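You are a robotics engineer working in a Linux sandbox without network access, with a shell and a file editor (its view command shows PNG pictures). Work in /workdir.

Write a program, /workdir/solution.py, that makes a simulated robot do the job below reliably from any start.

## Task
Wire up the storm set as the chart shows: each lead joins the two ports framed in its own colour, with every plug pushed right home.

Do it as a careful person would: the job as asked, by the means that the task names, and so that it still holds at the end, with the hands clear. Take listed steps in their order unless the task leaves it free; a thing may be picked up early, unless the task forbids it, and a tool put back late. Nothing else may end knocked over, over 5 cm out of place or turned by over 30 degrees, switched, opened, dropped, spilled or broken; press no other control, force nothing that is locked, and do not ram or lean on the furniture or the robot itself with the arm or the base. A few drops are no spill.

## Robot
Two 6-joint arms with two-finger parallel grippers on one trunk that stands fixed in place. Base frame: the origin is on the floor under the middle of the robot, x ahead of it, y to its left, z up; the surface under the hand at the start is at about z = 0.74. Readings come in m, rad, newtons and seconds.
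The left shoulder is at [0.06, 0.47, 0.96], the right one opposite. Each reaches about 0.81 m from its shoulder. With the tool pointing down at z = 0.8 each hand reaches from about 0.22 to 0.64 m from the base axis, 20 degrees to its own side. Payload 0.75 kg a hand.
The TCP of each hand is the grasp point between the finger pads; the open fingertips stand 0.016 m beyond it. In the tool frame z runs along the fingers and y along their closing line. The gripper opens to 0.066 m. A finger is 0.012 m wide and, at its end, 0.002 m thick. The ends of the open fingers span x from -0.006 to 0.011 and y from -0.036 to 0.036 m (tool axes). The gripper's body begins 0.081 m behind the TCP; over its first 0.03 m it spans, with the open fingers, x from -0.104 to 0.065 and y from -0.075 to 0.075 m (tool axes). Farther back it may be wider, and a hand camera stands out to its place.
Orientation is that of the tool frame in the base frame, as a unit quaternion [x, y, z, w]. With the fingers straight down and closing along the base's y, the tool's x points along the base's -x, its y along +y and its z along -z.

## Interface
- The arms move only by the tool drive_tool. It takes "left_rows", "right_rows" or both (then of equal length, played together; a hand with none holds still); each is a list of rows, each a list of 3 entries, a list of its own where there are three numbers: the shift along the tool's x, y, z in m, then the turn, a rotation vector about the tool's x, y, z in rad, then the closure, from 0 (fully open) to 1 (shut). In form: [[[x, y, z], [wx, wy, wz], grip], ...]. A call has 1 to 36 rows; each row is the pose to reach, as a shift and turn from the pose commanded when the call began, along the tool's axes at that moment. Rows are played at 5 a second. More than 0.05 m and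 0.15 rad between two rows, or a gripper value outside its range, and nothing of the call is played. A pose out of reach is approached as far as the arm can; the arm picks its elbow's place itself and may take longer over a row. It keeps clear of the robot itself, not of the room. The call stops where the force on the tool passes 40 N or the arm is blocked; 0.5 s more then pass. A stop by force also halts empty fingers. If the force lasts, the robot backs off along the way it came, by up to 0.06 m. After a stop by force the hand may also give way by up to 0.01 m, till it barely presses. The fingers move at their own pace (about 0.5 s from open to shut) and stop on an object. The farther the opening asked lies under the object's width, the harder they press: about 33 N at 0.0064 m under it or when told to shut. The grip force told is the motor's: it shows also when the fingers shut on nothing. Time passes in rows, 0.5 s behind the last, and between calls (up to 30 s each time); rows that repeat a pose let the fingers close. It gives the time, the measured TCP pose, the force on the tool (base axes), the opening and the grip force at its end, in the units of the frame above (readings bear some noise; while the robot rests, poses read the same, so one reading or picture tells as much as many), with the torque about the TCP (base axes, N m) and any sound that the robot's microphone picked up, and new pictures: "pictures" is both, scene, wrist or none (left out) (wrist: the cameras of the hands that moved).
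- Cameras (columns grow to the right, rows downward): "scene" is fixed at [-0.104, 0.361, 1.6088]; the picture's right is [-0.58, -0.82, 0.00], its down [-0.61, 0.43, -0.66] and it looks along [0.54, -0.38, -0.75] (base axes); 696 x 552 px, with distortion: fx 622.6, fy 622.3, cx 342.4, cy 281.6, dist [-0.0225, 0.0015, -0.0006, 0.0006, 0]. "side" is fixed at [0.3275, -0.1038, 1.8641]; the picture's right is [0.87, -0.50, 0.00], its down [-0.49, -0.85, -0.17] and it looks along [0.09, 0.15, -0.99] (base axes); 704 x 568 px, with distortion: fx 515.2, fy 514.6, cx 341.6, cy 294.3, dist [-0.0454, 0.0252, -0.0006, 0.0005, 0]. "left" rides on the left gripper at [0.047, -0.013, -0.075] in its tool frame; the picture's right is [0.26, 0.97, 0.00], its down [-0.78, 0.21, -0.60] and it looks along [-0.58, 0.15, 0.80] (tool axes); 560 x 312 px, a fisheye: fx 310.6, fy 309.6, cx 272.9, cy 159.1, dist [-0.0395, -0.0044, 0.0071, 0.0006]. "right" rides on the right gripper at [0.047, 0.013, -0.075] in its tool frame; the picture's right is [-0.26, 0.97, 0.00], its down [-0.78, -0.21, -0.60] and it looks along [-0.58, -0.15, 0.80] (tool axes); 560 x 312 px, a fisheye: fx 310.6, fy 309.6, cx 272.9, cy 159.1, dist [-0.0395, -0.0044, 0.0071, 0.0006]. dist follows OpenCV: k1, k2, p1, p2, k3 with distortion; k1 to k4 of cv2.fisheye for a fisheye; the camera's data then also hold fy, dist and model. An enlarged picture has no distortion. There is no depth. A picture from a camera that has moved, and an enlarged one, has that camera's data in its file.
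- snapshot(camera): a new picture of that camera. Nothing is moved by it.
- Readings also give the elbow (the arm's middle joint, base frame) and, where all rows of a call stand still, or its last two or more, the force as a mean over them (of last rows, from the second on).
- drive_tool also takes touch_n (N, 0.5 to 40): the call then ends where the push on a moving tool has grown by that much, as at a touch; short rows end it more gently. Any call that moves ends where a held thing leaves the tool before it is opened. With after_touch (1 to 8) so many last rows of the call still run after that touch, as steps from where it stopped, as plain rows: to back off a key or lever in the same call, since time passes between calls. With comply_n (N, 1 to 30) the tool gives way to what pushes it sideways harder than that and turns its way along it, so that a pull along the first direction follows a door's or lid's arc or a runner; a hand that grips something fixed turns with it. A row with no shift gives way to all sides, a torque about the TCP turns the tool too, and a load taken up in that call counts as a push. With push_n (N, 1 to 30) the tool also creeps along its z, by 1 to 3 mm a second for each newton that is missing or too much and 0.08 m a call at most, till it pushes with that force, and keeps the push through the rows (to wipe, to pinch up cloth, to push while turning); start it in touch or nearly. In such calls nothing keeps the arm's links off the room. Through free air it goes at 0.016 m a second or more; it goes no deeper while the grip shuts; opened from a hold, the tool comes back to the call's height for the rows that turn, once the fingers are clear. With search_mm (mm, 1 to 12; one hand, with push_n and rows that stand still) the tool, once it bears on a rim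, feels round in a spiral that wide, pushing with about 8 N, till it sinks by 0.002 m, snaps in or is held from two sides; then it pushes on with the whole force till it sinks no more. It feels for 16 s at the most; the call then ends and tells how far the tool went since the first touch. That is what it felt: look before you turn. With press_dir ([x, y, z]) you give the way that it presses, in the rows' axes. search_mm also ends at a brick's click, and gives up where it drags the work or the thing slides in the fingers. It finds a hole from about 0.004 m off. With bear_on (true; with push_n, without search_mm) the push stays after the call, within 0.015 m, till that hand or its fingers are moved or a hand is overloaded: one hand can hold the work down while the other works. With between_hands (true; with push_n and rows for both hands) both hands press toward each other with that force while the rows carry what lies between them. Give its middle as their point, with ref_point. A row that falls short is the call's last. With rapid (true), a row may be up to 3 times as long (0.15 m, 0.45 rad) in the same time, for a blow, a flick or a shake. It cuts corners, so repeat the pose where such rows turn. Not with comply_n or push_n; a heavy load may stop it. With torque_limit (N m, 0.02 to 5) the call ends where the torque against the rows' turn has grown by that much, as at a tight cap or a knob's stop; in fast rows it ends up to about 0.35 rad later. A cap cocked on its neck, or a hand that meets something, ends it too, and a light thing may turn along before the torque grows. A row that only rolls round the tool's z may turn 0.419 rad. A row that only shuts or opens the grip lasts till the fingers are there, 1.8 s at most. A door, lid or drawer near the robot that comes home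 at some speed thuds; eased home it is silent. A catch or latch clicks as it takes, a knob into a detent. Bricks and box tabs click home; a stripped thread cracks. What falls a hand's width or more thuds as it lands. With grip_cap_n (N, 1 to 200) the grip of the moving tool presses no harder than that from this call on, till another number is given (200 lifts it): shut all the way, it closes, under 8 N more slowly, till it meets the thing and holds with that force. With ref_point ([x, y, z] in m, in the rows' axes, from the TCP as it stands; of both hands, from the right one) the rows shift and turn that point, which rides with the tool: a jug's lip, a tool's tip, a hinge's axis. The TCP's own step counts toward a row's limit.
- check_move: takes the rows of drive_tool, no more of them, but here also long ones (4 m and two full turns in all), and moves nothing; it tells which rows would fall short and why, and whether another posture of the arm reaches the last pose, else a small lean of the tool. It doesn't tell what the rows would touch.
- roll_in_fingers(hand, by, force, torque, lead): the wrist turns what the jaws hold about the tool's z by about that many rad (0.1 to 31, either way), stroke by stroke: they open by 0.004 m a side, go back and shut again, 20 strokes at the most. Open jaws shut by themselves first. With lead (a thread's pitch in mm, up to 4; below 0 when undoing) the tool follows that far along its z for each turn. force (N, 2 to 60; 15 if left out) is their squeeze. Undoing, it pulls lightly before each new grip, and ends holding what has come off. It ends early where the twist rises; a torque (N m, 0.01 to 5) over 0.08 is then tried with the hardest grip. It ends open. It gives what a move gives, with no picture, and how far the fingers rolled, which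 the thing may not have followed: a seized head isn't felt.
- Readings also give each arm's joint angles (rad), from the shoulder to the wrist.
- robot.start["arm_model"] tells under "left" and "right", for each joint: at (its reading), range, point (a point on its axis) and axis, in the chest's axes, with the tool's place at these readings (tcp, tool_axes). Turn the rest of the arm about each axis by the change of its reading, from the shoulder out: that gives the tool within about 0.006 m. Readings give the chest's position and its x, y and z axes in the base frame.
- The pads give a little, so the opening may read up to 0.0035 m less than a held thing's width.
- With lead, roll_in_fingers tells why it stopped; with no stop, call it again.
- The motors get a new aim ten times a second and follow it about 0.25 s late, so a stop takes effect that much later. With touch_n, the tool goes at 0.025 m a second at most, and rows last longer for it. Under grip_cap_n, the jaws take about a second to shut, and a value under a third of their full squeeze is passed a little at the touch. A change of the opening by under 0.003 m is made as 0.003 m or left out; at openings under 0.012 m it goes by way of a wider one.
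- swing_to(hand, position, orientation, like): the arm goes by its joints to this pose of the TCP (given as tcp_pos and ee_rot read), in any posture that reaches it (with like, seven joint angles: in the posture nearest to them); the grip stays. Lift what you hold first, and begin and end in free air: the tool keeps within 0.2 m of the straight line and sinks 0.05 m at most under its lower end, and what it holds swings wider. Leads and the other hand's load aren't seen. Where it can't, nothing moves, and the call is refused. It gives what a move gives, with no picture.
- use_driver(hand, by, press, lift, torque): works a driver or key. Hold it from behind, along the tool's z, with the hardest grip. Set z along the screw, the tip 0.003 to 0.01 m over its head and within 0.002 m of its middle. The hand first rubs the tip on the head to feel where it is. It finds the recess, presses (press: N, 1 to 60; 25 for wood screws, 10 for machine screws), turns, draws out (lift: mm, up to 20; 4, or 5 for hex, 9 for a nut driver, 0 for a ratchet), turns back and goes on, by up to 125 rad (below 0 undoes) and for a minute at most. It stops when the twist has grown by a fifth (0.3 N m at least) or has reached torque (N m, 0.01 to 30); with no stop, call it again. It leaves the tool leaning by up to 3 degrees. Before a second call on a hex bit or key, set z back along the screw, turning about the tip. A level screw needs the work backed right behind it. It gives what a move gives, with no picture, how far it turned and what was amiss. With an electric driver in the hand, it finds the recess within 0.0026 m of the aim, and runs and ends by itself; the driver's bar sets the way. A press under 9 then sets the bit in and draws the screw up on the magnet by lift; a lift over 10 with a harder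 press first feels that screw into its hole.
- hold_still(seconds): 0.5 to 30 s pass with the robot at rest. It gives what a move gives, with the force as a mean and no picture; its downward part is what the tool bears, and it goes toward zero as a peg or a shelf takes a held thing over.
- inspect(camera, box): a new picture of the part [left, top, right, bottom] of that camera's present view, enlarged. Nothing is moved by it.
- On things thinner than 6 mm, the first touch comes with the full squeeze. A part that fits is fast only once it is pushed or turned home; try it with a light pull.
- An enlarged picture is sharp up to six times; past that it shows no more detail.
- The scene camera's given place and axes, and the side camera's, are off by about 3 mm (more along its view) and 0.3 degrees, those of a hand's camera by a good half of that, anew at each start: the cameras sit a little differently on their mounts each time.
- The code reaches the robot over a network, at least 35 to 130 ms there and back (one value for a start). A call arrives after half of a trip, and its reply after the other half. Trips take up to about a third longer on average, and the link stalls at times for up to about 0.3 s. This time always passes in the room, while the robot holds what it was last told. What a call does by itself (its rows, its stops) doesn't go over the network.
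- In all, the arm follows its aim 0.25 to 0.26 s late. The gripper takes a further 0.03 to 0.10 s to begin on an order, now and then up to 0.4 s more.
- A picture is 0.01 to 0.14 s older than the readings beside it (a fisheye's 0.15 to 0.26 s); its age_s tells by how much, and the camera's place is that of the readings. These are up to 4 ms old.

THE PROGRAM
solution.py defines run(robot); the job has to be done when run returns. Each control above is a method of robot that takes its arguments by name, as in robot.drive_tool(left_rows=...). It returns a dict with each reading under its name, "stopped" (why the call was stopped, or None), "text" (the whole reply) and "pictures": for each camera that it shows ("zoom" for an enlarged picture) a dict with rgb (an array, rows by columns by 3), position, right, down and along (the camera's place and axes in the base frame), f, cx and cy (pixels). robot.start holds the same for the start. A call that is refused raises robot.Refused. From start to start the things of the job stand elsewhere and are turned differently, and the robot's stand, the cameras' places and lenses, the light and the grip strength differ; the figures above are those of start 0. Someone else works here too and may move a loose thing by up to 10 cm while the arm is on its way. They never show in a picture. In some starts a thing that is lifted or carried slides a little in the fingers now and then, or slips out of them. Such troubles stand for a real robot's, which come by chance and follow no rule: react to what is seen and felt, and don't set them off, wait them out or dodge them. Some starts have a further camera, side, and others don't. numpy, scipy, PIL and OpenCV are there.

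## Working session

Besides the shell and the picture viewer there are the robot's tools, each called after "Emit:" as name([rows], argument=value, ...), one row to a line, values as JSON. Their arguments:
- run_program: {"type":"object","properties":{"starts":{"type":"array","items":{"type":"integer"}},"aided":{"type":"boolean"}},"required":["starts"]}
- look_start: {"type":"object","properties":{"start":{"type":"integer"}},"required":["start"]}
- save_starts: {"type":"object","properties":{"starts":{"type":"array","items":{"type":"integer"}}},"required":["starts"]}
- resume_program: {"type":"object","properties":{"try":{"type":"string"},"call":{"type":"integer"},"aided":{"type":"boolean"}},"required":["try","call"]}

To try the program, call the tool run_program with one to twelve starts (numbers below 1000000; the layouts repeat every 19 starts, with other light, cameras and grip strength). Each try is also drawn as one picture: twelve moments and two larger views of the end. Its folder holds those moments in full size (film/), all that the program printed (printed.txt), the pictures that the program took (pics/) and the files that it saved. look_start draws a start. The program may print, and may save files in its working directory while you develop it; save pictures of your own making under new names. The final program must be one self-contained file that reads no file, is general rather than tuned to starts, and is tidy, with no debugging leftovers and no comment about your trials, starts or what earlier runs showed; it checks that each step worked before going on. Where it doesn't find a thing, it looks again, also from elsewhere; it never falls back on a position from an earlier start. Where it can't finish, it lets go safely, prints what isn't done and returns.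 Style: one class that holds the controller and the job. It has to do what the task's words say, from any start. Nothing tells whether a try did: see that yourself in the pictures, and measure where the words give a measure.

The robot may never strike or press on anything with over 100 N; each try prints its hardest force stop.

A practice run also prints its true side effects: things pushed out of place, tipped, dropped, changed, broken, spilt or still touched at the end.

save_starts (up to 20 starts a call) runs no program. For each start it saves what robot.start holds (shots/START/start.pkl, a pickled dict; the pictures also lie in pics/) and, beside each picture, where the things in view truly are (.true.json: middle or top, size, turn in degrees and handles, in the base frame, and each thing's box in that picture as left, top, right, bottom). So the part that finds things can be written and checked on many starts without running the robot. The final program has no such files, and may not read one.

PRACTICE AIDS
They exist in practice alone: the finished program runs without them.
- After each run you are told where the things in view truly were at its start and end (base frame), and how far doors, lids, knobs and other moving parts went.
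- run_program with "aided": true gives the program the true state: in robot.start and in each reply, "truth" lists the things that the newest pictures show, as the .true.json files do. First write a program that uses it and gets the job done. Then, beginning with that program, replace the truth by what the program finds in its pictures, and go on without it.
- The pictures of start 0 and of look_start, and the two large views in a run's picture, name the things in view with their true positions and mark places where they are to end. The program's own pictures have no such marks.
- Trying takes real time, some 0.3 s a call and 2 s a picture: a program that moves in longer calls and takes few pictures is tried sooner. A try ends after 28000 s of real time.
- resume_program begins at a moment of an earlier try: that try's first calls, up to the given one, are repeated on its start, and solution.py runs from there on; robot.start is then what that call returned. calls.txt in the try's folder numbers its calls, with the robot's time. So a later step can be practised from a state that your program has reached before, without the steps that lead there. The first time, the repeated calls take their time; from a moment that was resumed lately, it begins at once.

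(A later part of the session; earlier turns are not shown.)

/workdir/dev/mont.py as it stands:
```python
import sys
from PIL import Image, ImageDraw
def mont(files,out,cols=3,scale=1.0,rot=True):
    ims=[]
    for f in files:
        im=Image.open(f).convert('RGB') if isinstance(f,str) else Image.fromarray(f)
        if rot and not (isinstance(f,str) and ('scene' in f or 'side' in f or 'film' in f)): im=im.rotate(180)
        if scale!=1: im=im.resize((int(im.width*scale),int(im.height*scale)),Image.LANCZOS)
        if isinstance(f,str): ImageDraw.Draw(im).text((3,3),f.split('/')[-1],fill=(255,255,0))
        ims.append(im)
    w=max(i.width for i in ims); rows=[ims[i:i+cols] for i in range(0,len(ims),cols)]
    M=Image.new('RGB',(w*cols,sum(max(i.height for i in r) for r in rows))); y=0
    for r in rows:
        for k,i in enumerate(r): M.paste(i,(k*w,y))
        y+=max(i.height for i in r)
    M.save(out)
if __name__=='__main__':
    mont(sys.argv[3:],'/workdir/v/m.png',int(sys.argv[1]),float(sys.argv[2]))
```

Emit:
run_program(starts=[1000,1001,1002,1003,1004,1005,1006,1007,1008,1009,1010,1011], aided=false)

```text
start 1000: the program ran to its end; ended at 442 s after 334 calls; force stops 0; side effects: none; picture: runs/016_start1000/film.png
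truly, at the start (base frame, m): yellow lead middle [0.381, 0.174, 0.743]; yellow round plug middle [0.343, 0.318, 0.747], turned 15.0 degrees; yellow round plug middle [0.419, 0.031, 0.747], turned -165.0 degrees; red lead middle [0.318, 0.251, 0.743]; red round plug middle [0.325, 0.399, 0.747], turned -3.0 degrees; red round plug middle [0.311, 0.103, 0.747], turned 177.0 degrees; white lead middle [0.411, -0.224, 0.743]; white flat plug middle [0.399, -0.049, 0.747], turned 4.0 degrees; white round plug middle [0.424, -0.399, 0.747], turned -176.0 degrees; blue lead middle [0.36, -0.283, 0.743]; blue flat plug middle [0.345, -0.096, 0.747], turned 5.0 degrees; blue round plug middle [0.375, -0.471, 0.747], turned -176.0 degrees; green lead middle [0.263, -0.12, 0.743]; green flat plug middle [0.264, 0.083, 0.747], turned 0.0 degrees; green round plug middle [0.262, -0.323, 0.747], turned 180.0 degrees; wiring chart middle [0.734, 0.049, 0.928], turned -88.0 degrees
truly, at the end (base frame, m): yellow lead middle [0.383, 0.252, 0.769]; yellow round plug middle [0.461, 0.315, 0.78], turned -90.0 degrees; yellow round plug middle [0.461, 0.202, 0.78], turned -90.0 degrees; red lead middle [0.381, 0.095, 0.768]; red round plug middle [0.461, 0.148, 0.78], turned -90.0 degrees; red round plug middle [0.461, 0.055, 0.78], turned -91.0 degrees; white lead middle [0.383, -0.114, 0.76]; white flat plug middle [0.46, -0.005, 0.78], turned -90.0 degrees; white round plug middle [0.461, -0.21, 0.78], turned -90.0 degrees; blue lead middle [0.387, -0.187, 0.766]; blue flat plug middle [0.46, -0.055, 0.78], turned -90.0 degrees; blue round plug middle [0.461, -0.315, 0.78], turned -90.0 degrees; green lead middle [0.399, -0.265, 0.772]; green flat plug middle [0.46, -0.105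, 0.78], turned -90.0 degrees; green round plug middle [0.461, -0.425, 0.78], turned -90.0 degrees
All plugs are home.

start 1001: the program ran to its end; ended at 459 s after 347 calls; force stops 0; side effects: none; picture: runs/016_start1001/film.png
truly, at the start (base frame, m): yellow lead middle [0.379, 0.212, 0.743]; yellow round plug middle [0.414, 0.356, 0.747], turned -14.0 degrees; yellow round plug middle [0.344, 0.068, 0.747], turned 166.0 degrees; red lead middle [0.305, 0.107, 0.743]; red round plug middle [0.333, 0.252, 0.747], turned -11.0 degrees; red round plug middle [0.276, -0.039, 0.747], turned 169.0 degrees; white lead middle [0.446, -0.319, 0.743]; white flat plug middle [0.448, -0.144, 0.747], turned -1.0 degrees; white round plug middle [0.444, -0.495, 0.747], turned 179.0 degrees; blue lead middle [0.409, -0.192, 0.743]; blue flat plug middle [0.414, -0.004, 0.747], turned -2.0 degrees; blue round plug middle [0.403, -0.38, 0.747], turned 178.0 degrees; green lead middle [0.29, -0.32, 0.743]; green flat plug middle [0.277, -0.117, 0.747], turned 3.0 degrees; green round plug middle [0.302, -0.523, 0.747], turned -177.0 degrees
truly, at the end (base frame, m): yellow lead middle [0.383, 0.251, 0.769]; yellow round plug middle [0.461, 0.315, 0.78], turned -90.0 degrees; yellow round plug middle [0.461, 0.202, 0.78], turned -90.0 degrees; red lead middle [0.381, 0.093, 0.769]; red round plug middle [0.461, 0.148, 0.78], turned -91.0 degrees; red round plug middle [0.461, 0.055, 0.78], turned -90.0 degrees; white lead middle [0.383, -0.114, 0.761]; white flat plug middle [0.46, -0.005, 0.78], turned -90.0 degrees; white round plug middle [0.46, -0.21, 0.78], turned -89.0 degrees; blue lead middle [0.387, -0.187, 0.766]; blue flat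 plug middle [0.46, -0.055, 0.78], turned -90.0 degrees; blue round plug middle [0.461, -0.315, 0.78], turned -90.0 degrees; green lead middle [0.399, -0.265, 0.772]; green flat plug middle [0.46, -0.106, 0.78], turned -89.0 degrees; green round plug middle [0.461, -0.425, 0.78], turned -90.0 degrees
All plugs are home.

start 1002: the program ran to its end; ended at 567 s after 408 calls; force stops 0; side effects: none; picture: runs/016_start1002/film.png
truly, at the start (base frame, m): yellow lead middle [0.421, 0.262, 0.743]; yellow round plug middle [0.443, 0.408, 0.747], turned -8.0 degrees; yellow round plug middle [0.4, 0.115, 0.747], turned 172.0 degrees; red lead middle [0.422, 0.348, 0.744]; red round plug middle [0.423, 0.496, 0.747], turned 1.0 degrees; red round plug middle [0.429, 0.2, 0.747], turned -179.0 degrees; white lead middle [0.477, -0.115, 0.743]; white flat plug middle [0.486, 0.06, 0.747], turned -3.0 degrees; white round plug middle [0.469, -0.29, 0.747], turned 177.0 degrees; blue lead middle [0.419, -0.213, 0.743]; blue flat plug middle [0.38, -0.029, 0.747], turned 12.0 degrees; blue round plug middle [0.458, -0.397, 0.747], turned -168.0 degrees; green lead middle [0.358, -0.159, 0.743]; green flat plug middle [0.327, 0.041, 0.747], turned 9.0 degrees; green round plug middle [0.39, -0.36, 0.747], turned -171.0 degrees
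truly, at the end (base frame, m): yellow lead middle [0.433, 0.356, 0.767]; yellow round plug middle [0.511, 0.415, 0.78], turned -90.0 degrees; yellow round plug middle [0.511, 0.302, 0.78], turned -90.0 degrees; red lead middle [0.43, 0.198, 0.768]; red round plug middle [0.511, 0.248, 0.78], turned -90.0 degrees; red round plug middle [0.511, 0.155, 0.78], turned -91.0 degrees; white lead middle [0.433, -0.013, 0.762]; white flat plug middle [0.51, 0.095, 0.78], turned -90.0 degrees; white round plug middle [0.511, -0.11, 0.78], turned -90.0 degrees; blue lead middle [0.437, -0.088, 0.766]; blue flat plug middle [0.51, 0.045, 0.78], turned -89.0 degrees; blue round plug middle [0.511, -0.215, 0.78], turned -90.0 degrees; green lead middle [0.449, -0.165, 0.772]; green flat plug middle [0.51, -0.005, 0.78], turned -90.0 degrees; green round plug middle [0.511, -0.325, 0.78], turned -90.0 degrees
All plugs are home.

start 1003: the program ran to its end; ended at 724 s after 519 calls; force stops 0; side effects: none; picture: runs/016_start1003/film.png
truly, at the start (base frame, m): yellow lead middle [0.42, 0.329, 0.743]; yellow round plug middle [0.414, 0.477, 0.747], turned 3.0 degrees; yellow round plug middle [0.427, 0.181, 0.747], turned -178.0 degrees; red lead middle [0.365, 0.246, 0.743]; red round plug middle [0.318, 0.386, 0.747], turned 18.0 degrees; red round plug middle [0.411, 0.105, 0.747], turned -162.0 degrees; white lead middle [0.413, -0.138, 0.743]; white flat plug middle [0.4, 0.037, 0.747], turned 4.0 degrees; white round plug middle [0.426, -0.313, 0.747], turned -176.0 degrees; blue lead middle [0.334, -0.13, 0.743]; blue flat plug middle [0.341, 0.058, 0.747], turned -2.0 degrees; blue round plug middle [0.327, -0.318, 0.747], turned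 178.0 degrees; green lead middle [0.31, -0.234, 0.743]; green flat plug middle [0.289, -0.032, 0.747], turned 6.0 degrees; green round plug middle [0.331, -0.436, 0.747], turned -174.0 degrees
truly, at the end (base frame, m): yellow lead middle [0.386, 0.344, 0.769]; yellow round plug middle [0.461, 0.415, 0.78], turned -90.0 degrees; yellow round plug middle [0.461, 0.302, 0.78], turned -90.0 degrees; red lead middle [0.402, 0.216, 0.774]; red round plug middle [0.461, 0.248, 0.78], turned -90.0 degrees; red round plug middle [0.457, 0.155, 0.78], turned -89.0 degrees; white lead middle [0.383, -0.013, 0.761]; white flat plug middle [0.46, 0.095, 0.78], turned -90.0 degrees; white round plug middle [0.461, -0.11, 0.78], turned -90.0 degrees; blue lead middle [0.387, -0.087, 0.767]; blue flat plug middle [0.46, 0.045, 0.78], turned -90.0 degrees; blue round plug middle [0.461, -0.215, 0.78], turned -90.0 degrees; green lead middle [0.399, -0.164, 0.771]; green flat plug middle [0.46, -0.005, 0.78], turned -90.0 degrees; green round plug middle [0.461, -0.325, 0.78], turned -90.0 degrees
All plugs are home.

start 1004: the program ran to its end; ended at 584 s after 420 calls; force stops 0; side effects: none; picture: runs/016_start1004/film.png
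truly, at the start (base frame, m): yellow lead middle [0.442, 0.293, 0.743]; yellow round plug middle [0.442, 0.441, 0.747], turned 0.0 degrees; yellow round plug middle [0.443, 0.145, 0.747], turned -180.0 degrees; red lead middle [0.366, 0.349, 0.743]; red round plug middle [0.374, 0.497, 0.747], turned -3.0 degrees; red round plug middle [0.359, 0.201, 0.747], turned 177.0 degrees; white lead middle [0.447, -0.161, 0.744]; white flat plug middle [0.483, 0.009, 0.747], turned -8.0 degrees; white round plug middle [0.418, -0.331, 0.747], turned 178.0 degrees; blue lead middle [0.455, -0.139, 0.743]; blue flat plug middle [0.422, 0.046, 0.747], turned 10.0 degrees; blue round plug middle [0.488, -0.325, 0.747], turned -170.0 degrees; green lead middle [0.329, -0.159, 0.743]; green flat plug middle [0.342, 0.044, 0.747], turned -4.0 degrees; green round plug middle [0.315, -0.362, 0.747], turned 176.0 degrees
truly, at the end (base frame, m): yellow lead middle [0.433, 0.353, 0.769]; yellow round plug middle [0.511, 0.415, 0.78], turned -90.0 degrees; yellow round plug middle [0.511, 0.302, 0.78], turned -90.0 degrees; red lead middle [0.431, 0.193, 0.767]; red round plug middle [0.511, 0.248, 0.78], turned -90.0 degrees; red round plug middle [0.511, 0.155, 0.78], turned -90.0 degrees; white lead middle [0.433, -0.014, 0.762]; white flat plug middle [0.51, 0.095, 0.78], turned -90.0 degrees; white round plug middle [0.511, -0.11, 0.78], turned -90.0 degrees; blue lead middle [0.437, -0.087, 0.767]; blue flat plug middle [0.511, 0.045, 0.78], turned -90.0 degrees; blue round plug middle [0.511, -0.215, 0.78], turned -90.0 degrees; green lead middle [0.449, -0.165, 0.773]; green flat plug middle [0.51, -0.005, 0.78], turned -89.0 degrees; green round plug middle [0.511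, -0.325, 0.78], turned -90.0 degrees
Setback: the yellow cord is not between the fingers
Setback: the yellow cord is not between the fingers
All plugs are home.

start 1005: the program ran to its end; ended at 545 s after 399 calls; force stops 0; side effects: none; picture: runs/016_start1005/film.png
truly, at the start (base frame, m): yellow lead middle [0.416, 0.139, 0.743]; yellow round plug middle [0.42, 0.287, 0.747], turned -2.0 degrees; yellow round plug middle [0.412, -0.009, 0.747], turned 178.0 degrees; red lead middle [0.356, 0.326, 0.743]; red round plug middle [0.371, 0.473, 0.747], turned -6.0 degrees; red round plug middle [0.341, 0.178, 0.747], turned 174.0 degrees; white lead middle [0.492, -0.085, 0.744]; white flat plug middle [0.497, 0.09, 0.747], turned 2.0 degrees; white round plug middle [0.47, -0.26, 0.748], turned 169.0 degrees; blue lead middle [0.486, -0.158, 0.744]; blue flat plug middle [0.465, 0.028, 0.747], turned 10.0 degrees; blue round plug middle [0.492, -0.345, 0.747], turned 180.0 degrees; green lead middle [0.335, -0.149, 0.743]; green flat plug middle [0.31, 0.053, 0.747], turned 7.0 degrees; green round plug middle [0.36, -0.35, 0.747], turned -173.0 degrees
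truly, at the end (base frame, m): yellow lead middle [0.433, 0.352, 0.769]; yellow round plug middle [0.511, 0.415, 0.78], turned -90.0 degrees; yellow round plug middle [0.511, 0.302, 0.78], turned -90.0 degrees; red lead middle [0.432, 0.193, 0.768]; red round plug middle [0.511, 0.248, 0.78], turned -90.0 degrees; red round plug middle [0.511, 0.155, 0.78], turned -90.0 degrees; white lead middle [0.432, -0.014, 0.766]; white flat plug middle [0.51, 0.095, 0.78], turned -90.0 degrees; white round plug middle [0.511, -0.11, 0.78], turned -89.0 degrees; blue lead middle [0.438, -0.087, 0.763]; blue flat plug middle [0.51, 0.045, 0.78], turned -90.0 degrees; blue round plug middle [0.511, -0.215, 0.78], turned -90.0 degrees; green lead middle [0.448, -0.164, 0.771]; green flat plug middle [0.51, -0.006, 0.78], turned -88.0 degrees; green round plug middle [0.511, -0.325, 0.78], turned -90.0 degrees
Setback: the white cord is not between the fingers
All plugs are home.

start 1006: the program ran to its end; ended at 406 s after 310 calls; force stops 0; side effects: none; picture: runs/016_start1006/film.png
truly, at the start (base frame, m): yellow lead middle [0.472, 0.056, 0.743]; yellow round plug middle [0.452, 0.203, 0.747], turned 8.0 degrees; yellow round plug middle [0.492, -0.091, 0.747], turned -172.0 degrees; red lead middle [0.353, 0.239, 0.743]; red round plug middle [0.344, 0.387, 0.747], turned 4.0 degrees; red round plug middle [0.362, 0.091, 0.747], turned -176.0 degrees; white lead middle [0.467, -0.153, 0.743]; white flat plug middle [0.451, 0.021, 0.747], turned 5.0 degrees; white round plug middle [0.484, -0.328, 0.747], turned -175.0 degrees; blue lead middle [0.399, -0.27, 0.743]; blue flat plug middle [0.376, -0.083, 0.747], turned 7.0 degrees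; blue round plug middle [0.421, -0.457, 0.747], turned -173.0 degrees; green lead middle [0.332, -0.258, 0.743]; green flat plug middle [0.335, -0.055, 0.747], turned -1.0 degrees; green round plug middle [0.329, -0.461, 0.747], turned 179.0 degrees
truly, at the end (base frame, m): yellow lead middle [0.433, 0.251, 0.769]; yellow round plug middle [0.511, 0.315, 0.78], turned -90.0 degrees; yellow round plug middle [0.511, 0.202, 0.78], turned -89.0 degrees; red lead middle [0.431, 0.093, 0.769]; red round plug middle [0.511, 0.148, 0.78], turned -90.0 degrees; red round plug middle [0.511, 0.055, 0.78], turned -90.0 degrees; white lead middle [0.433, -0.113, 0.762]; white flat plug middle [0.51, -0.005, 0.78], turned -90.0 degrees; white round plug middle [0.511, -0.21, 0.78], turned -90.0 degrees; blue lead middle [0.437, -0.187, 0.766]; blue flat plug middle [0.51, -0.055, 0.78], turned -90.0 degrees; blue round plug middle [0.51, -0.315, 0.78], turned -90.0 degrees; green lead middle [0.449, -0.265, 0.773]; green flat plug middle [0.51, -0.106, 0.78], turned -89.0 degrees; green round plug middle [0.511, -0.425, 0.78], turned -90.0 degrees
All plugs are home.

start 1007: the program ran to its end; ended at 685 s after 478 calls; force stops 0; side effects: none; picture: runs/016_start1007/film.png
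truly, at the start (base frame, m): yellow lead middle [0.476, 0.256, 0.743]; yellow round plug middle [0.474, 0.404, 0.747], turned 1.0 degrees; yellow round plug middle [0.478, 0.108, 0.747], turned -179.0 degrees; red lead middle [0.326, 0.181, 0.743]; red round plug middle [0.343, 0.328, 0.747], turned -6.0 degrees; red round plug middle [0.31, 0.033, 0.747], turned 174.0 degrees; white lead middle [0.47, -0.193, 0.744]; white flat plug middle [0.428, -0.022, 0.747], turned 10.0 degrees; white round plug middle [0.497, -0.367, 0.747], turned 180.0 degrees; blue lead middle [0.467, -0.168, 0.743]; blue flat plug middle [0.494, 0.016, 0.747], turned -5.0 degrees; blue round plug middle [0.443, -0.352, 0.747], turned 178.0 degrees; green lead middle [0.356, -0.196, 0.743]; green flat plug middle [0.354, 0.007, 0.747], turned 0.0 degrees; green round plug middle [0.357, -0.399, 0.747], turned -180.0 degrees
truly, at the end (base frame, m): yellow lead middle [0.433, 0.352, 0.769]; yellow round plug middle [0.511, 0.415, 0.78], turned -90.0 degrees; yellow round plug middle [0.511, 0.302, 0.78], turned -90.0 degrees; red lead middle [0.431, 0.193, 0.768]; red round plug middle [0.511, 0.248, 0.78], turned -90.0 degrees; red round plug middle [0.511, 0.155, 0.78], turned -91.0 degrees; white lead middle [0.431, -0.014, 0.768]; white flat plug middle [0.51, 0.095, 0.78], turned -90.0 degrees; white round plug middle [0.511, -0.11, 0.78], turned -90.0 degrees; blue lead middle [0.441, -0.089, 0.762]; blue flat plug middle [0.51, 0.045, 0.78], turned -90.0 degrees; blue round plug middle [0.511, -0.215, 0.78], turned -90.0 degrees; green lead middle [0.449, -0.165, 0.771]; green flat plug middle [0.51, -0.006, 0.78], turned -89.0 degrees; green round plug middle [0.511, -0.325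, 0.78], turned -90.0 degrees
All plugs are home.

start 1008: the program ran to its end; ended at 545 s after 407 calls; force stops 0; side effects: none; picture: runs/016_start1008/film.png
truly, at the start (base frame, m): yellow lead middle [0.423, 0.192, 0.743]; yellow round plug middle [0.43, 0.34, 0.747], turned -3.0 degrees; yellow round plug middle [0.415, 0.044, 0.747], turned 177.0 degrees; red lead middle [0.296, 0.156, 0.743]; red round plug middle [0.319, 0.303, 0.747], turned -9.0 degrees; red round plug middle [0.272, 0.01, 0.747], turned 171.0 degrees; white lead middle [0.431, -0.242, 0.743]; white flat plug middle [0.433, -0.067, 0.747], turned -1.0 degrees; white round plug middle [0.429, -0.418, 0.747], turned 179.0 degrees; blue lead middle [0.378, -0.193, 0.744]; blue flat plug middle [0.358, -0.01, 0.747], turned 9.0 degrees; blue round plug middle [0.444, -0.353, 0.747], turned -135.0 degrees; green lead middle [0.354, -0.3, 0.744]; green flat plug middle [0.311, -0.105, 0.747], turned 17.0 degrees; green round plug middle [0.379, -0.501, 0.747], turned -170.0 degrees; wiring chart middle [0.706, -0.059, 0.928], turned -79.0 degrees
truly, at the end (base frame, m): yellow lead middle [0.383, 0.301, 0.769]; yellow round plug middle [0.461, 0.365, 0.78], turned -90.0 degrees; yellow round plug middle [0.461, 0.252, 0.78], turned -90.0 degrees; red lead middle [0.381, 0.142, 0.769]; red round plug middle [0.461, 0.198, 0.78], turned -90.0 degrees; red round plug middle [0.461, 0.105, 0.78], turned -90.0 degrees; white lead middle [0.382, -0.065, 0.765]; white flat plug middle [0.46, 0.045, 0.78], turned -90.0 degrees; white round plug middle [0.46, -0.16, 0.781], turned -90.0 degrees; blue lead middle [0.388, -0.138, 0.764]; blue flat plug middle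 [0.46, -0.005, 0.78], turned -90.0 degrees; blue round plug middle [0.461, -0.265, 0.78], turned -90.0 degrees; green lead middle [0.401, -0.214, 0.765]; green flat plug middle [0.46, -0.056, 0.78], turned -89.0 degrees; green round plug middle [0.46, -0.375, 0.78], turned -90.0 degrees
All plugs are home.

start 1009: the program ran to its end; ended at 648 s after 476 calls; force stops 0; side effects: none; picture: runs/016_start1009/film.png
truly, at the start (base frame, m): yellow lead middle [0.352, 0.19, 0.743]; yellow round plug middle [0.392, 0.333, 0.747], turned -15.0 degrees; yellow round plug middle [0.313, 0.047, 0.747], turned 165.0 degrees; red lead middle [0.482, 0.334, 0.743]; red round plug middle [0.508, 0.479, 0.747], turned -10.0 degrees; red round plug middle [0.456, 0.188, 0.747], turned 170.0 degrees; white lead middle [0.469, -0.181, 0.743]; white flat plug middle [0.468, -0.005, 0.747], turned 0.0 degrees; white round plug middle [0.47, -0.356, 0.747], turned -180.0 degrees; blue lead middle [0.415, -0.273, 0.743]; blue flat plug middle [0.365, -0.093, 0.747], turned 18.0 degrees; blue round plug middle [0.457, -0.456, 0.747], turned -167.0 degrees; green lead middle [0.386, -0.222, 0.744]; green flat plug middle [0.418, -0.026, 0.747], turned -1.0 degrees; green round plug middle [0.353, -0.418, 0.747], turned 176.0 degrees
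truly, at the end (base frame, m): yellow lead middle [0.433, 0.303, 0.768]; yellow round plug middle [0.511, 0.365, 0.78], turned -90.0 degrees; yellow round plug middle [0.511, 0.252, 0.78], turned -90.0 degrees; red lead middle [0.432, 0.144, 0.764]; red round plug middle [0.511, 0.198, 0.78], turned -90.0 degrees; red round plug middle [0.511, 0.105, 0.78], turned -90.0 degrees; white lead middle [0.433, -0.063, 0.76]; white flat plug middle [0.51, 0.045, 0.78], turned -90.0 degrees; white round plug middle [0.511, -0.16, 0.78], turned -90.0 degrees; blue lead middle [0.438, -0.137, 0.765]; blue flat plug middle [0.51, -0.005, 0.78], turned -90.0 degrees; blue round plug middle [0.511, -0.265, 0.78], turned -90.0 degrees; green lead middle [0.447, -0.211, 0.767]; green flat plug middle [0.51, -0.055, 0.78], turned -90.0 degrees; green round plug middle [0.51, -0.374, 0.78], turned -94.0 degrees
Setback: stopped in row 1 (right hand): the arm was blocked; the commanded pose is now the measured one
Setback: an arm did not get where it was sent
All plugs are home.

start 1010: the program ran to its end; ended at 497 s after 357 calls; force stops 0; side effects: none; picture: runs/016_start1010/film.png
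truly, at the start (base frame, m): yellow lead middle [0.403, 0.311, 0.743]; yellow round plug middle [0.378, 0.457, 0.747], turned 10.0 degrees; yellow round plug middle [0.428, 0.165, 0.747], turned -170.0 degrees; red lead middle [0.272, 0.296, 0.743]; red round plug middle [0.282, 0.444, 0.747], turned -4.0 degrees; red round plug middle [0.262, 0.148, 0.747], turned 176.0 degrees; white lead middle [0.423, -0.121, 0.743]; white flat plug middle [0.436, 0.054, 0.747], turned -4.0 degrees; white round plug middle [0.411, -0.296, 0.747], turned 176.0 degrees; blue lead middle [0.362, -0.088, 0.743]; blue flat plug middle [0.356, 0.1, 0.747], turned 2.0 degrees; blue round plug middle [0.367, -0.276, 0.747], turned -178.0 degrees; green lead middle [0.339, -0.206, 0.743]; green flat plug middle [0.284, -0.011, 0.747], turned 16.0 degrees; green round plug middle [0.395, -0.402, 0.747], turned -164.0 degrees
truly, at the end (base frame, m): yellow lead middle [0.383, 0.402, 0.769]; yellow round plug middle [0.461, 0.465, 0.78], turned -90.0 degrees; yellow round plug middle [0.461, 0.352, 0.78], turned -90.0 degrees; red lead middle [0.381, 0.243, 0.767]; red round plug middle [0.461, 0.298, 0.78], turned -90.0 degrees; red round plug middle [0.461, 0.205, 0.78], turned -90.0 degrees; white lead middle [0.383, 0.037, 0.761]; white flat plug middle [0.461, 0.145, 0.78], turned -90.0 degrees; white round plug middle [0.461, -0.06, 0.78], turned -90.0 degrees; blue lead middle [0.387, -0.037, 0.765]; blue flat plug middle [0.46, 0.095, 0.78], turned -89.0 degrees; blue round plug middle [0.461, -0.165, 0.78], turned -90.0 degrees; green lead middle [0.399, -0.114, 0.772]; green flat plug middle [0.46, 0.045, 0.78], turned -90.0 degrees; green round plug middle [0.461, -0.275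, 0.78], turned -90.0 degrees
All plugs are home.

start 1011: the program ran to its end; ended at 517 s after 373 calls; force stops 0; side effects: none; picture: runs/016_start1011/film.png
truly, at the start (base frame, m): yellow lead middle [0.406, 0.27, 0.743]; yellow round plug middle [0.452, 0.41, 0.747], turned -18.0 degrees; yellow round plug middle [0.36, 0.129, 0.747], turned 162.0 degrees; red lead middle [0.3, 0.219, 0.743]; red round plug middle [0.295, 0.367, 0.747], turned 2.0 degrees; red round plug middle [0.305, 0.071, 0.747], turned -178.0 degrees; white lead middle [0.445, -0.275, 0.743]; white flat plug middle [0.444, -0.099, 0.747], turned 0.0 degrees; white round plug middle [0.446, -0.45, 0.747], turned -180.0 degrees; blue lead middle [0.382, -0.095, 0.743]; blue flat plug middle [0.429, 0.087, 0.747], turned -15.0 degrees; blue round plug middle [0.335, -0.278, 0.747], turned 165.0 degrees; green lead middle [0.306, -0.215, 0.743]; green flat plug middle [0.312, -0.012, 0.747], turned -2.0 degrees; green round plug middle [0.3, -0.418, 0.747], turned 178.0 degrees
truly, at the end (base frame, m): yellow lead middle [0.383, 0.302, 0.769]; yellow round plug middle [0.461, 0.365, 0.78], turned -90.0 degrees; yellow round plug middle [0.461, 0.252, 0.78], turned -90.0 degrees; red lead middle [0.381, 0.143, 0.768]; red round plug middle [0.461, 0.198, 0.78], turned -90.0 degrees; red round plug middle [0.461, 0.105, 0.78], turned -90.0 degrees; white lead middle [0.383, -0.064, 0.76]; white flat plug middle [0.46, 0.045, 0.78], turned -90.0 degrees; white round plug middle [0.461, -0.16, 0.78], turned -90.0 degrees; blue lead middle [0.387, -0.137, 0.765]; blue flat plug middle [0.46, -0.005, 0.78], turned -90.0 degrees; blue round plug middle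 [0.461, -0.265, 0.78], turned -90.0 degrees; green lead middle [0.399, -0.215, 0.772]; green flat plug middle [0.46, -0.056, 0.78], turned -90.0 degrees; green round plug middle [0.461, -0.375, 0.78], turned -90.0 degrees
All plugs are home.
```

```bash
cd /workdir; ls runs/016_start1003 ; ls runs/016_start1003/pics | tail -50 | tr '\n' ' '; tail -60 runs/016_start1003/calls.txt | cut -c1-160
```

```text
calls.txt
film
film.png
pics
printed.txt
solution.py
480_zoom.json 480_zoom.png 481_zoom.json 481_zoom.png 483_zoom.json 483_zoom.png 485_zoom.json 485_zoom.png 490_zoom.json 490_zoom.png 498_zoom.json 498_zoom.png 500_zoom.json 500_zoom.png 507_zoom.json 507_zoom.png 509_zoom.json 509_zoom.png 522_zoom.json 522_zoom.png 524_zoom.json 524_zoom.png 526_zoom.json 526_zoom.png 533_zoom.json 533_zoom.png 535_zoom.json 535_zoom.png 548_zoom.json 548_zoom.png 550_zoom.json 550_zoom.png 552_zoom.json 552_zoom.png 554_zoom.json 554_zoom.png 556_zoom.json 556_zoom.png 558_zoom.json 558_zoom.png 559_zoom.json 559_zoom.png 561_zoom.json 561_zoom.png 563_zoom.json 563_zoom.png 565_zoom.json 565_zoom.png 567_zoom.json 567_zoom.png 460 647.0 s inspect
461 649.1 s drive_tool
462 649.2 s inspect
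463 650.4 s drive_tool
464 651.2 s drive_tool
465 652.0 s drive_tool
466 653.1 s drive_tool
467 654.1 s drive_tool
468 655.2 s drive_tool
469 656.2 s drive_tool
470 657.2 s drive_tool
471 658.1 s drive_tool
472 659.1 s drive_tool
473 661.0 s drive_tool
474 661.1 s inspect
475 665.4 s drive_tool
476 665.5 s inspect
477 670.0 s drive_tool
478 670.1 s inspect
479 671.2 s drive_tool
480 672.6 s drive_tool
481 673.8 s drive_tool
482 675.6 s drive_tool
483 679.5 s drive_tool
484 681.4 s drive_tool
485 681.5 s inspect
486 683.4 s drive_tool
487 683.5 s inspect
488 684.8 s drive_tool
489 685.6 s drive_tool
490 686.7 s drive_tool
491 687.7 s drive_tool
492 688.7 s drive_tool
493 689.8 s drive_tool
494 690.8 s drive_tool
495 691.9 s drive_tool
496 692.8 s drive_tool
497 694.0 s drive_tool
498 695.9 s drive_tool
499 696.0 s inspect
500 700.2 s drive_tool
501 700.3 s inspect
502 702.7 s drive_tool
503 702.9 s inspect
504 705.2 s drive_tool
505 705.3 s inspect
506 707.5 s drive_tool
507 707.6 s inspect
508 711.6 s drive_tool
509 711.8 s inspect
510 712.7 s inspect
511 715.0 s drive_tool
512 715.1 s inspect
513 717.3 s drive_tool
514 717.5 s inspect
515 719.5 s drive_tool
516 719.6 s inspect
517 722.0 s drive_tool
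518 722.1 s inspect
519 724.3 s drive_tool
```

View /workdir/runs/016_start1003/film.png

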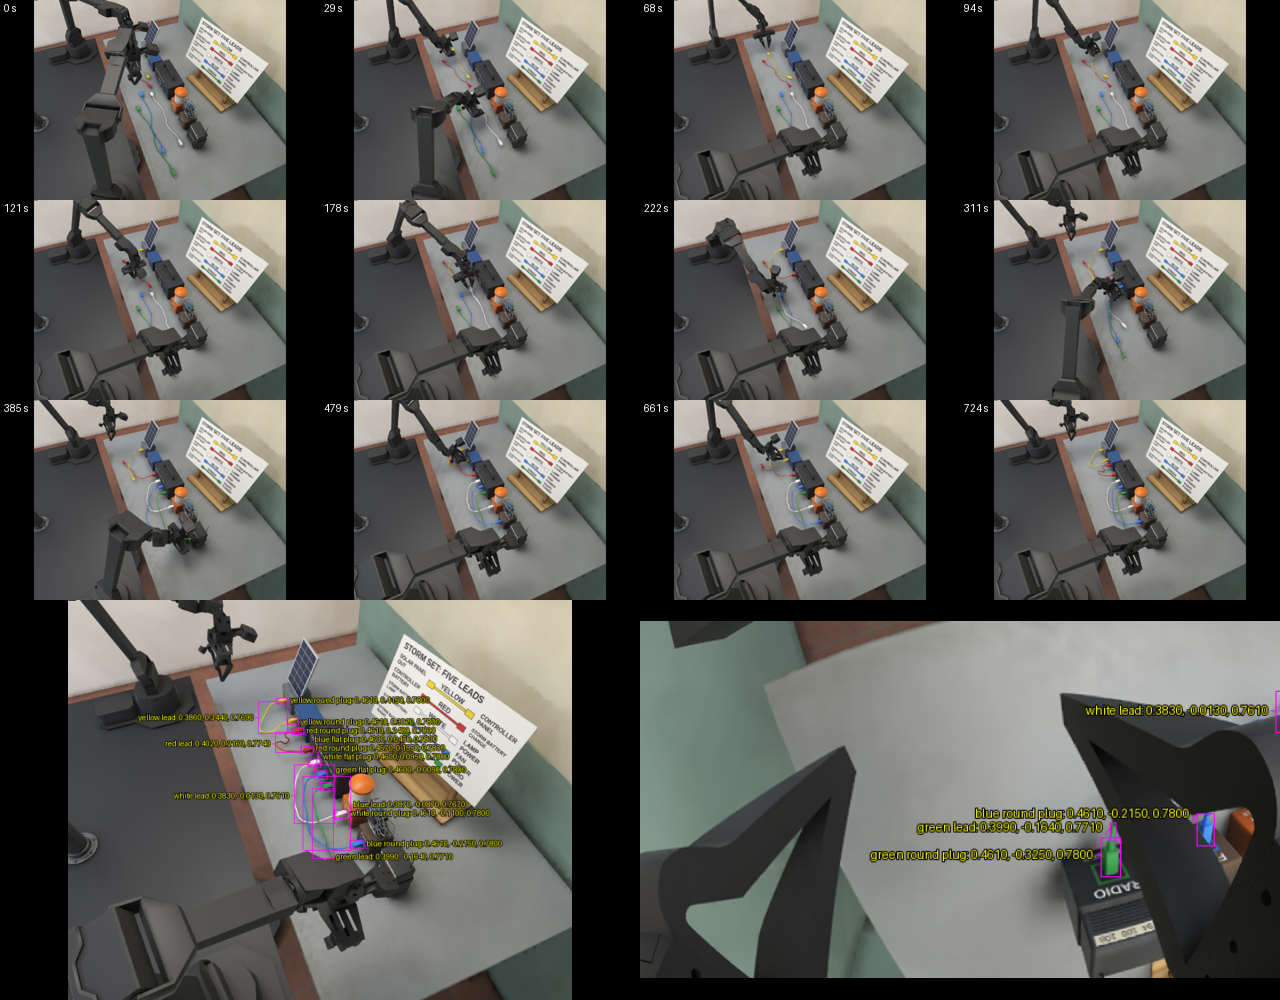

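```bash
cd /workdir && cat > dev/pics.py <<'EOF'
import sys,glob,cv2,numpy as np
sys.path.insert(0,'/workdir/dev')
from mont import mont
d='/workdir/runs/%s/pics/'%sys.argv[1]; a,b=int(sys.argv[2]),int(sys.argv[3]); sc=float(sys.argv[4]); cols=int(sys.argv[5])
ims=[]
for f in sorted(glob.glob(d+'*_zoom.png')):
    n=int(f.split('/')[-1].split('_')[0])
    if a<=n<=b:
        im=cv2.imread(f)[:,:,::-1].copy(); im=cv2.resize(im,(560,560))[::-1,::-1].copy(); cv2.putText(im,str(n),(5,40),0,1.4,(255,255,0),3); ims.append(im[::-1,::-1].copy())
print(len(ims)); mont(ims,'/workdir/v/show.png',cols,sc)
EOF
python3 dev/pics.py 016_start1003 548 567 0.55 4; cat runs/016_start1003/pics/563_zoom.json; grep -c . runs/016_start1003/calls.txt; grep -v "drive_tool$\|inspect$" runs/016_start1003/calls.txt | head -20
```

```text
11
{"position": [0.2422, 0.1996, 1.0239], "right": [-0.2394, 0.9688, 0.0639], "down": [0.8559, 0.1795, 0.485], "along": [0.4584, 0.1708, -0.8722], "f": 1899.2, "cx": 412.2, "cy": -247.1, "age_s": 0.23}519
1 1.4 s swing_to
2 3.3 s swing_to
```

View /workdir/v/show.png

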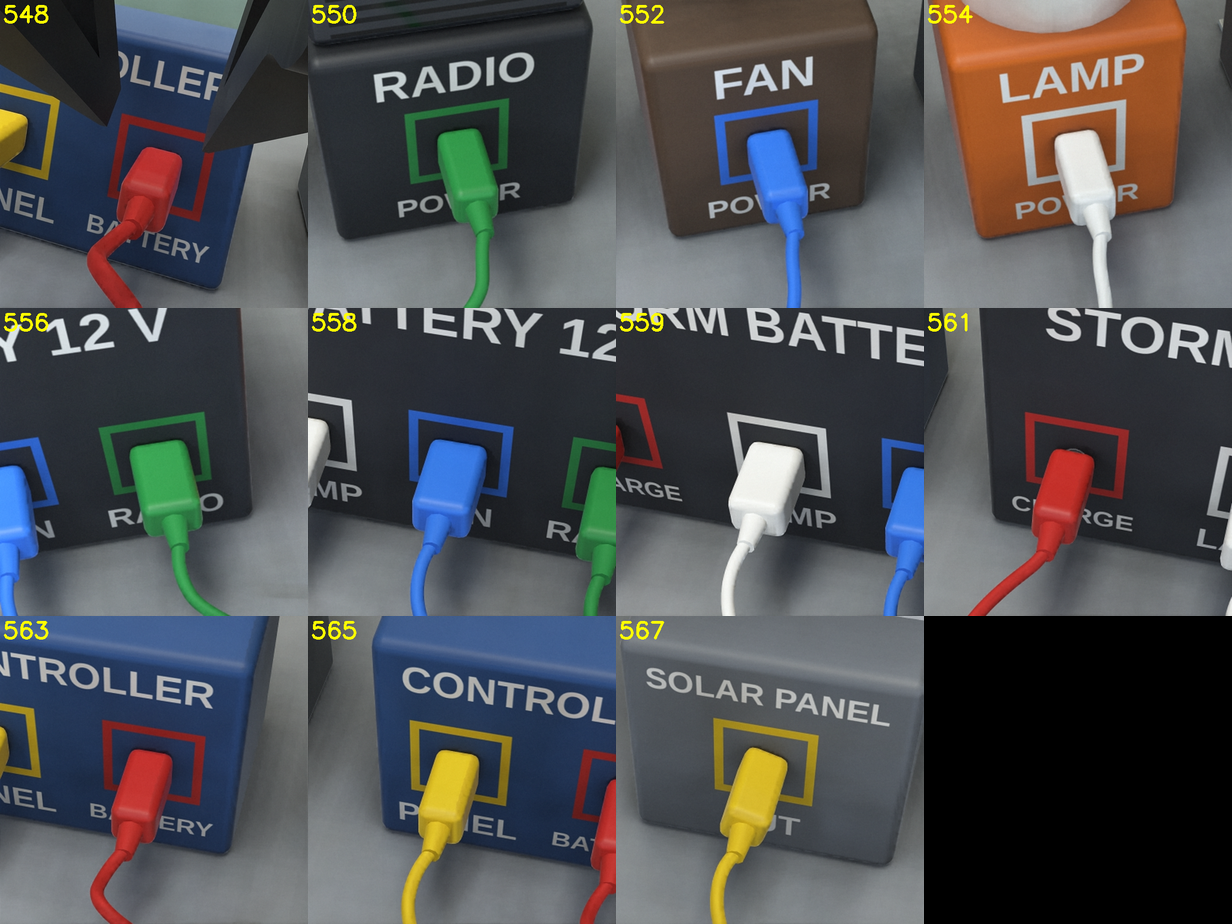

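Emit:
save_starts(starts=[1003,1009])

```text
shots/1003: start.pkl, pics/000_scene.true.json, pics/000_right.true.json, pics/000_left.true.json, pics/000_side.true.json
shots/1009: start.pkl, pics/000_scene.true.json, pics/000_right.true.json, pics/000_left.true.json, pics/000_side.true.json
```

```bash
cd /workdir && python3 dev/pics.py 016_start1003 330 547 0.26 10; ls runs/016_start1003/pics/*.png | wc -l; ls runs/016_start1003/pics | head -8
```

```text
68
159
000_left.json
000_left.png
000_right.json
000_right.png
000_scene.json
000_scene.png
000_side.json
000_side.png
```

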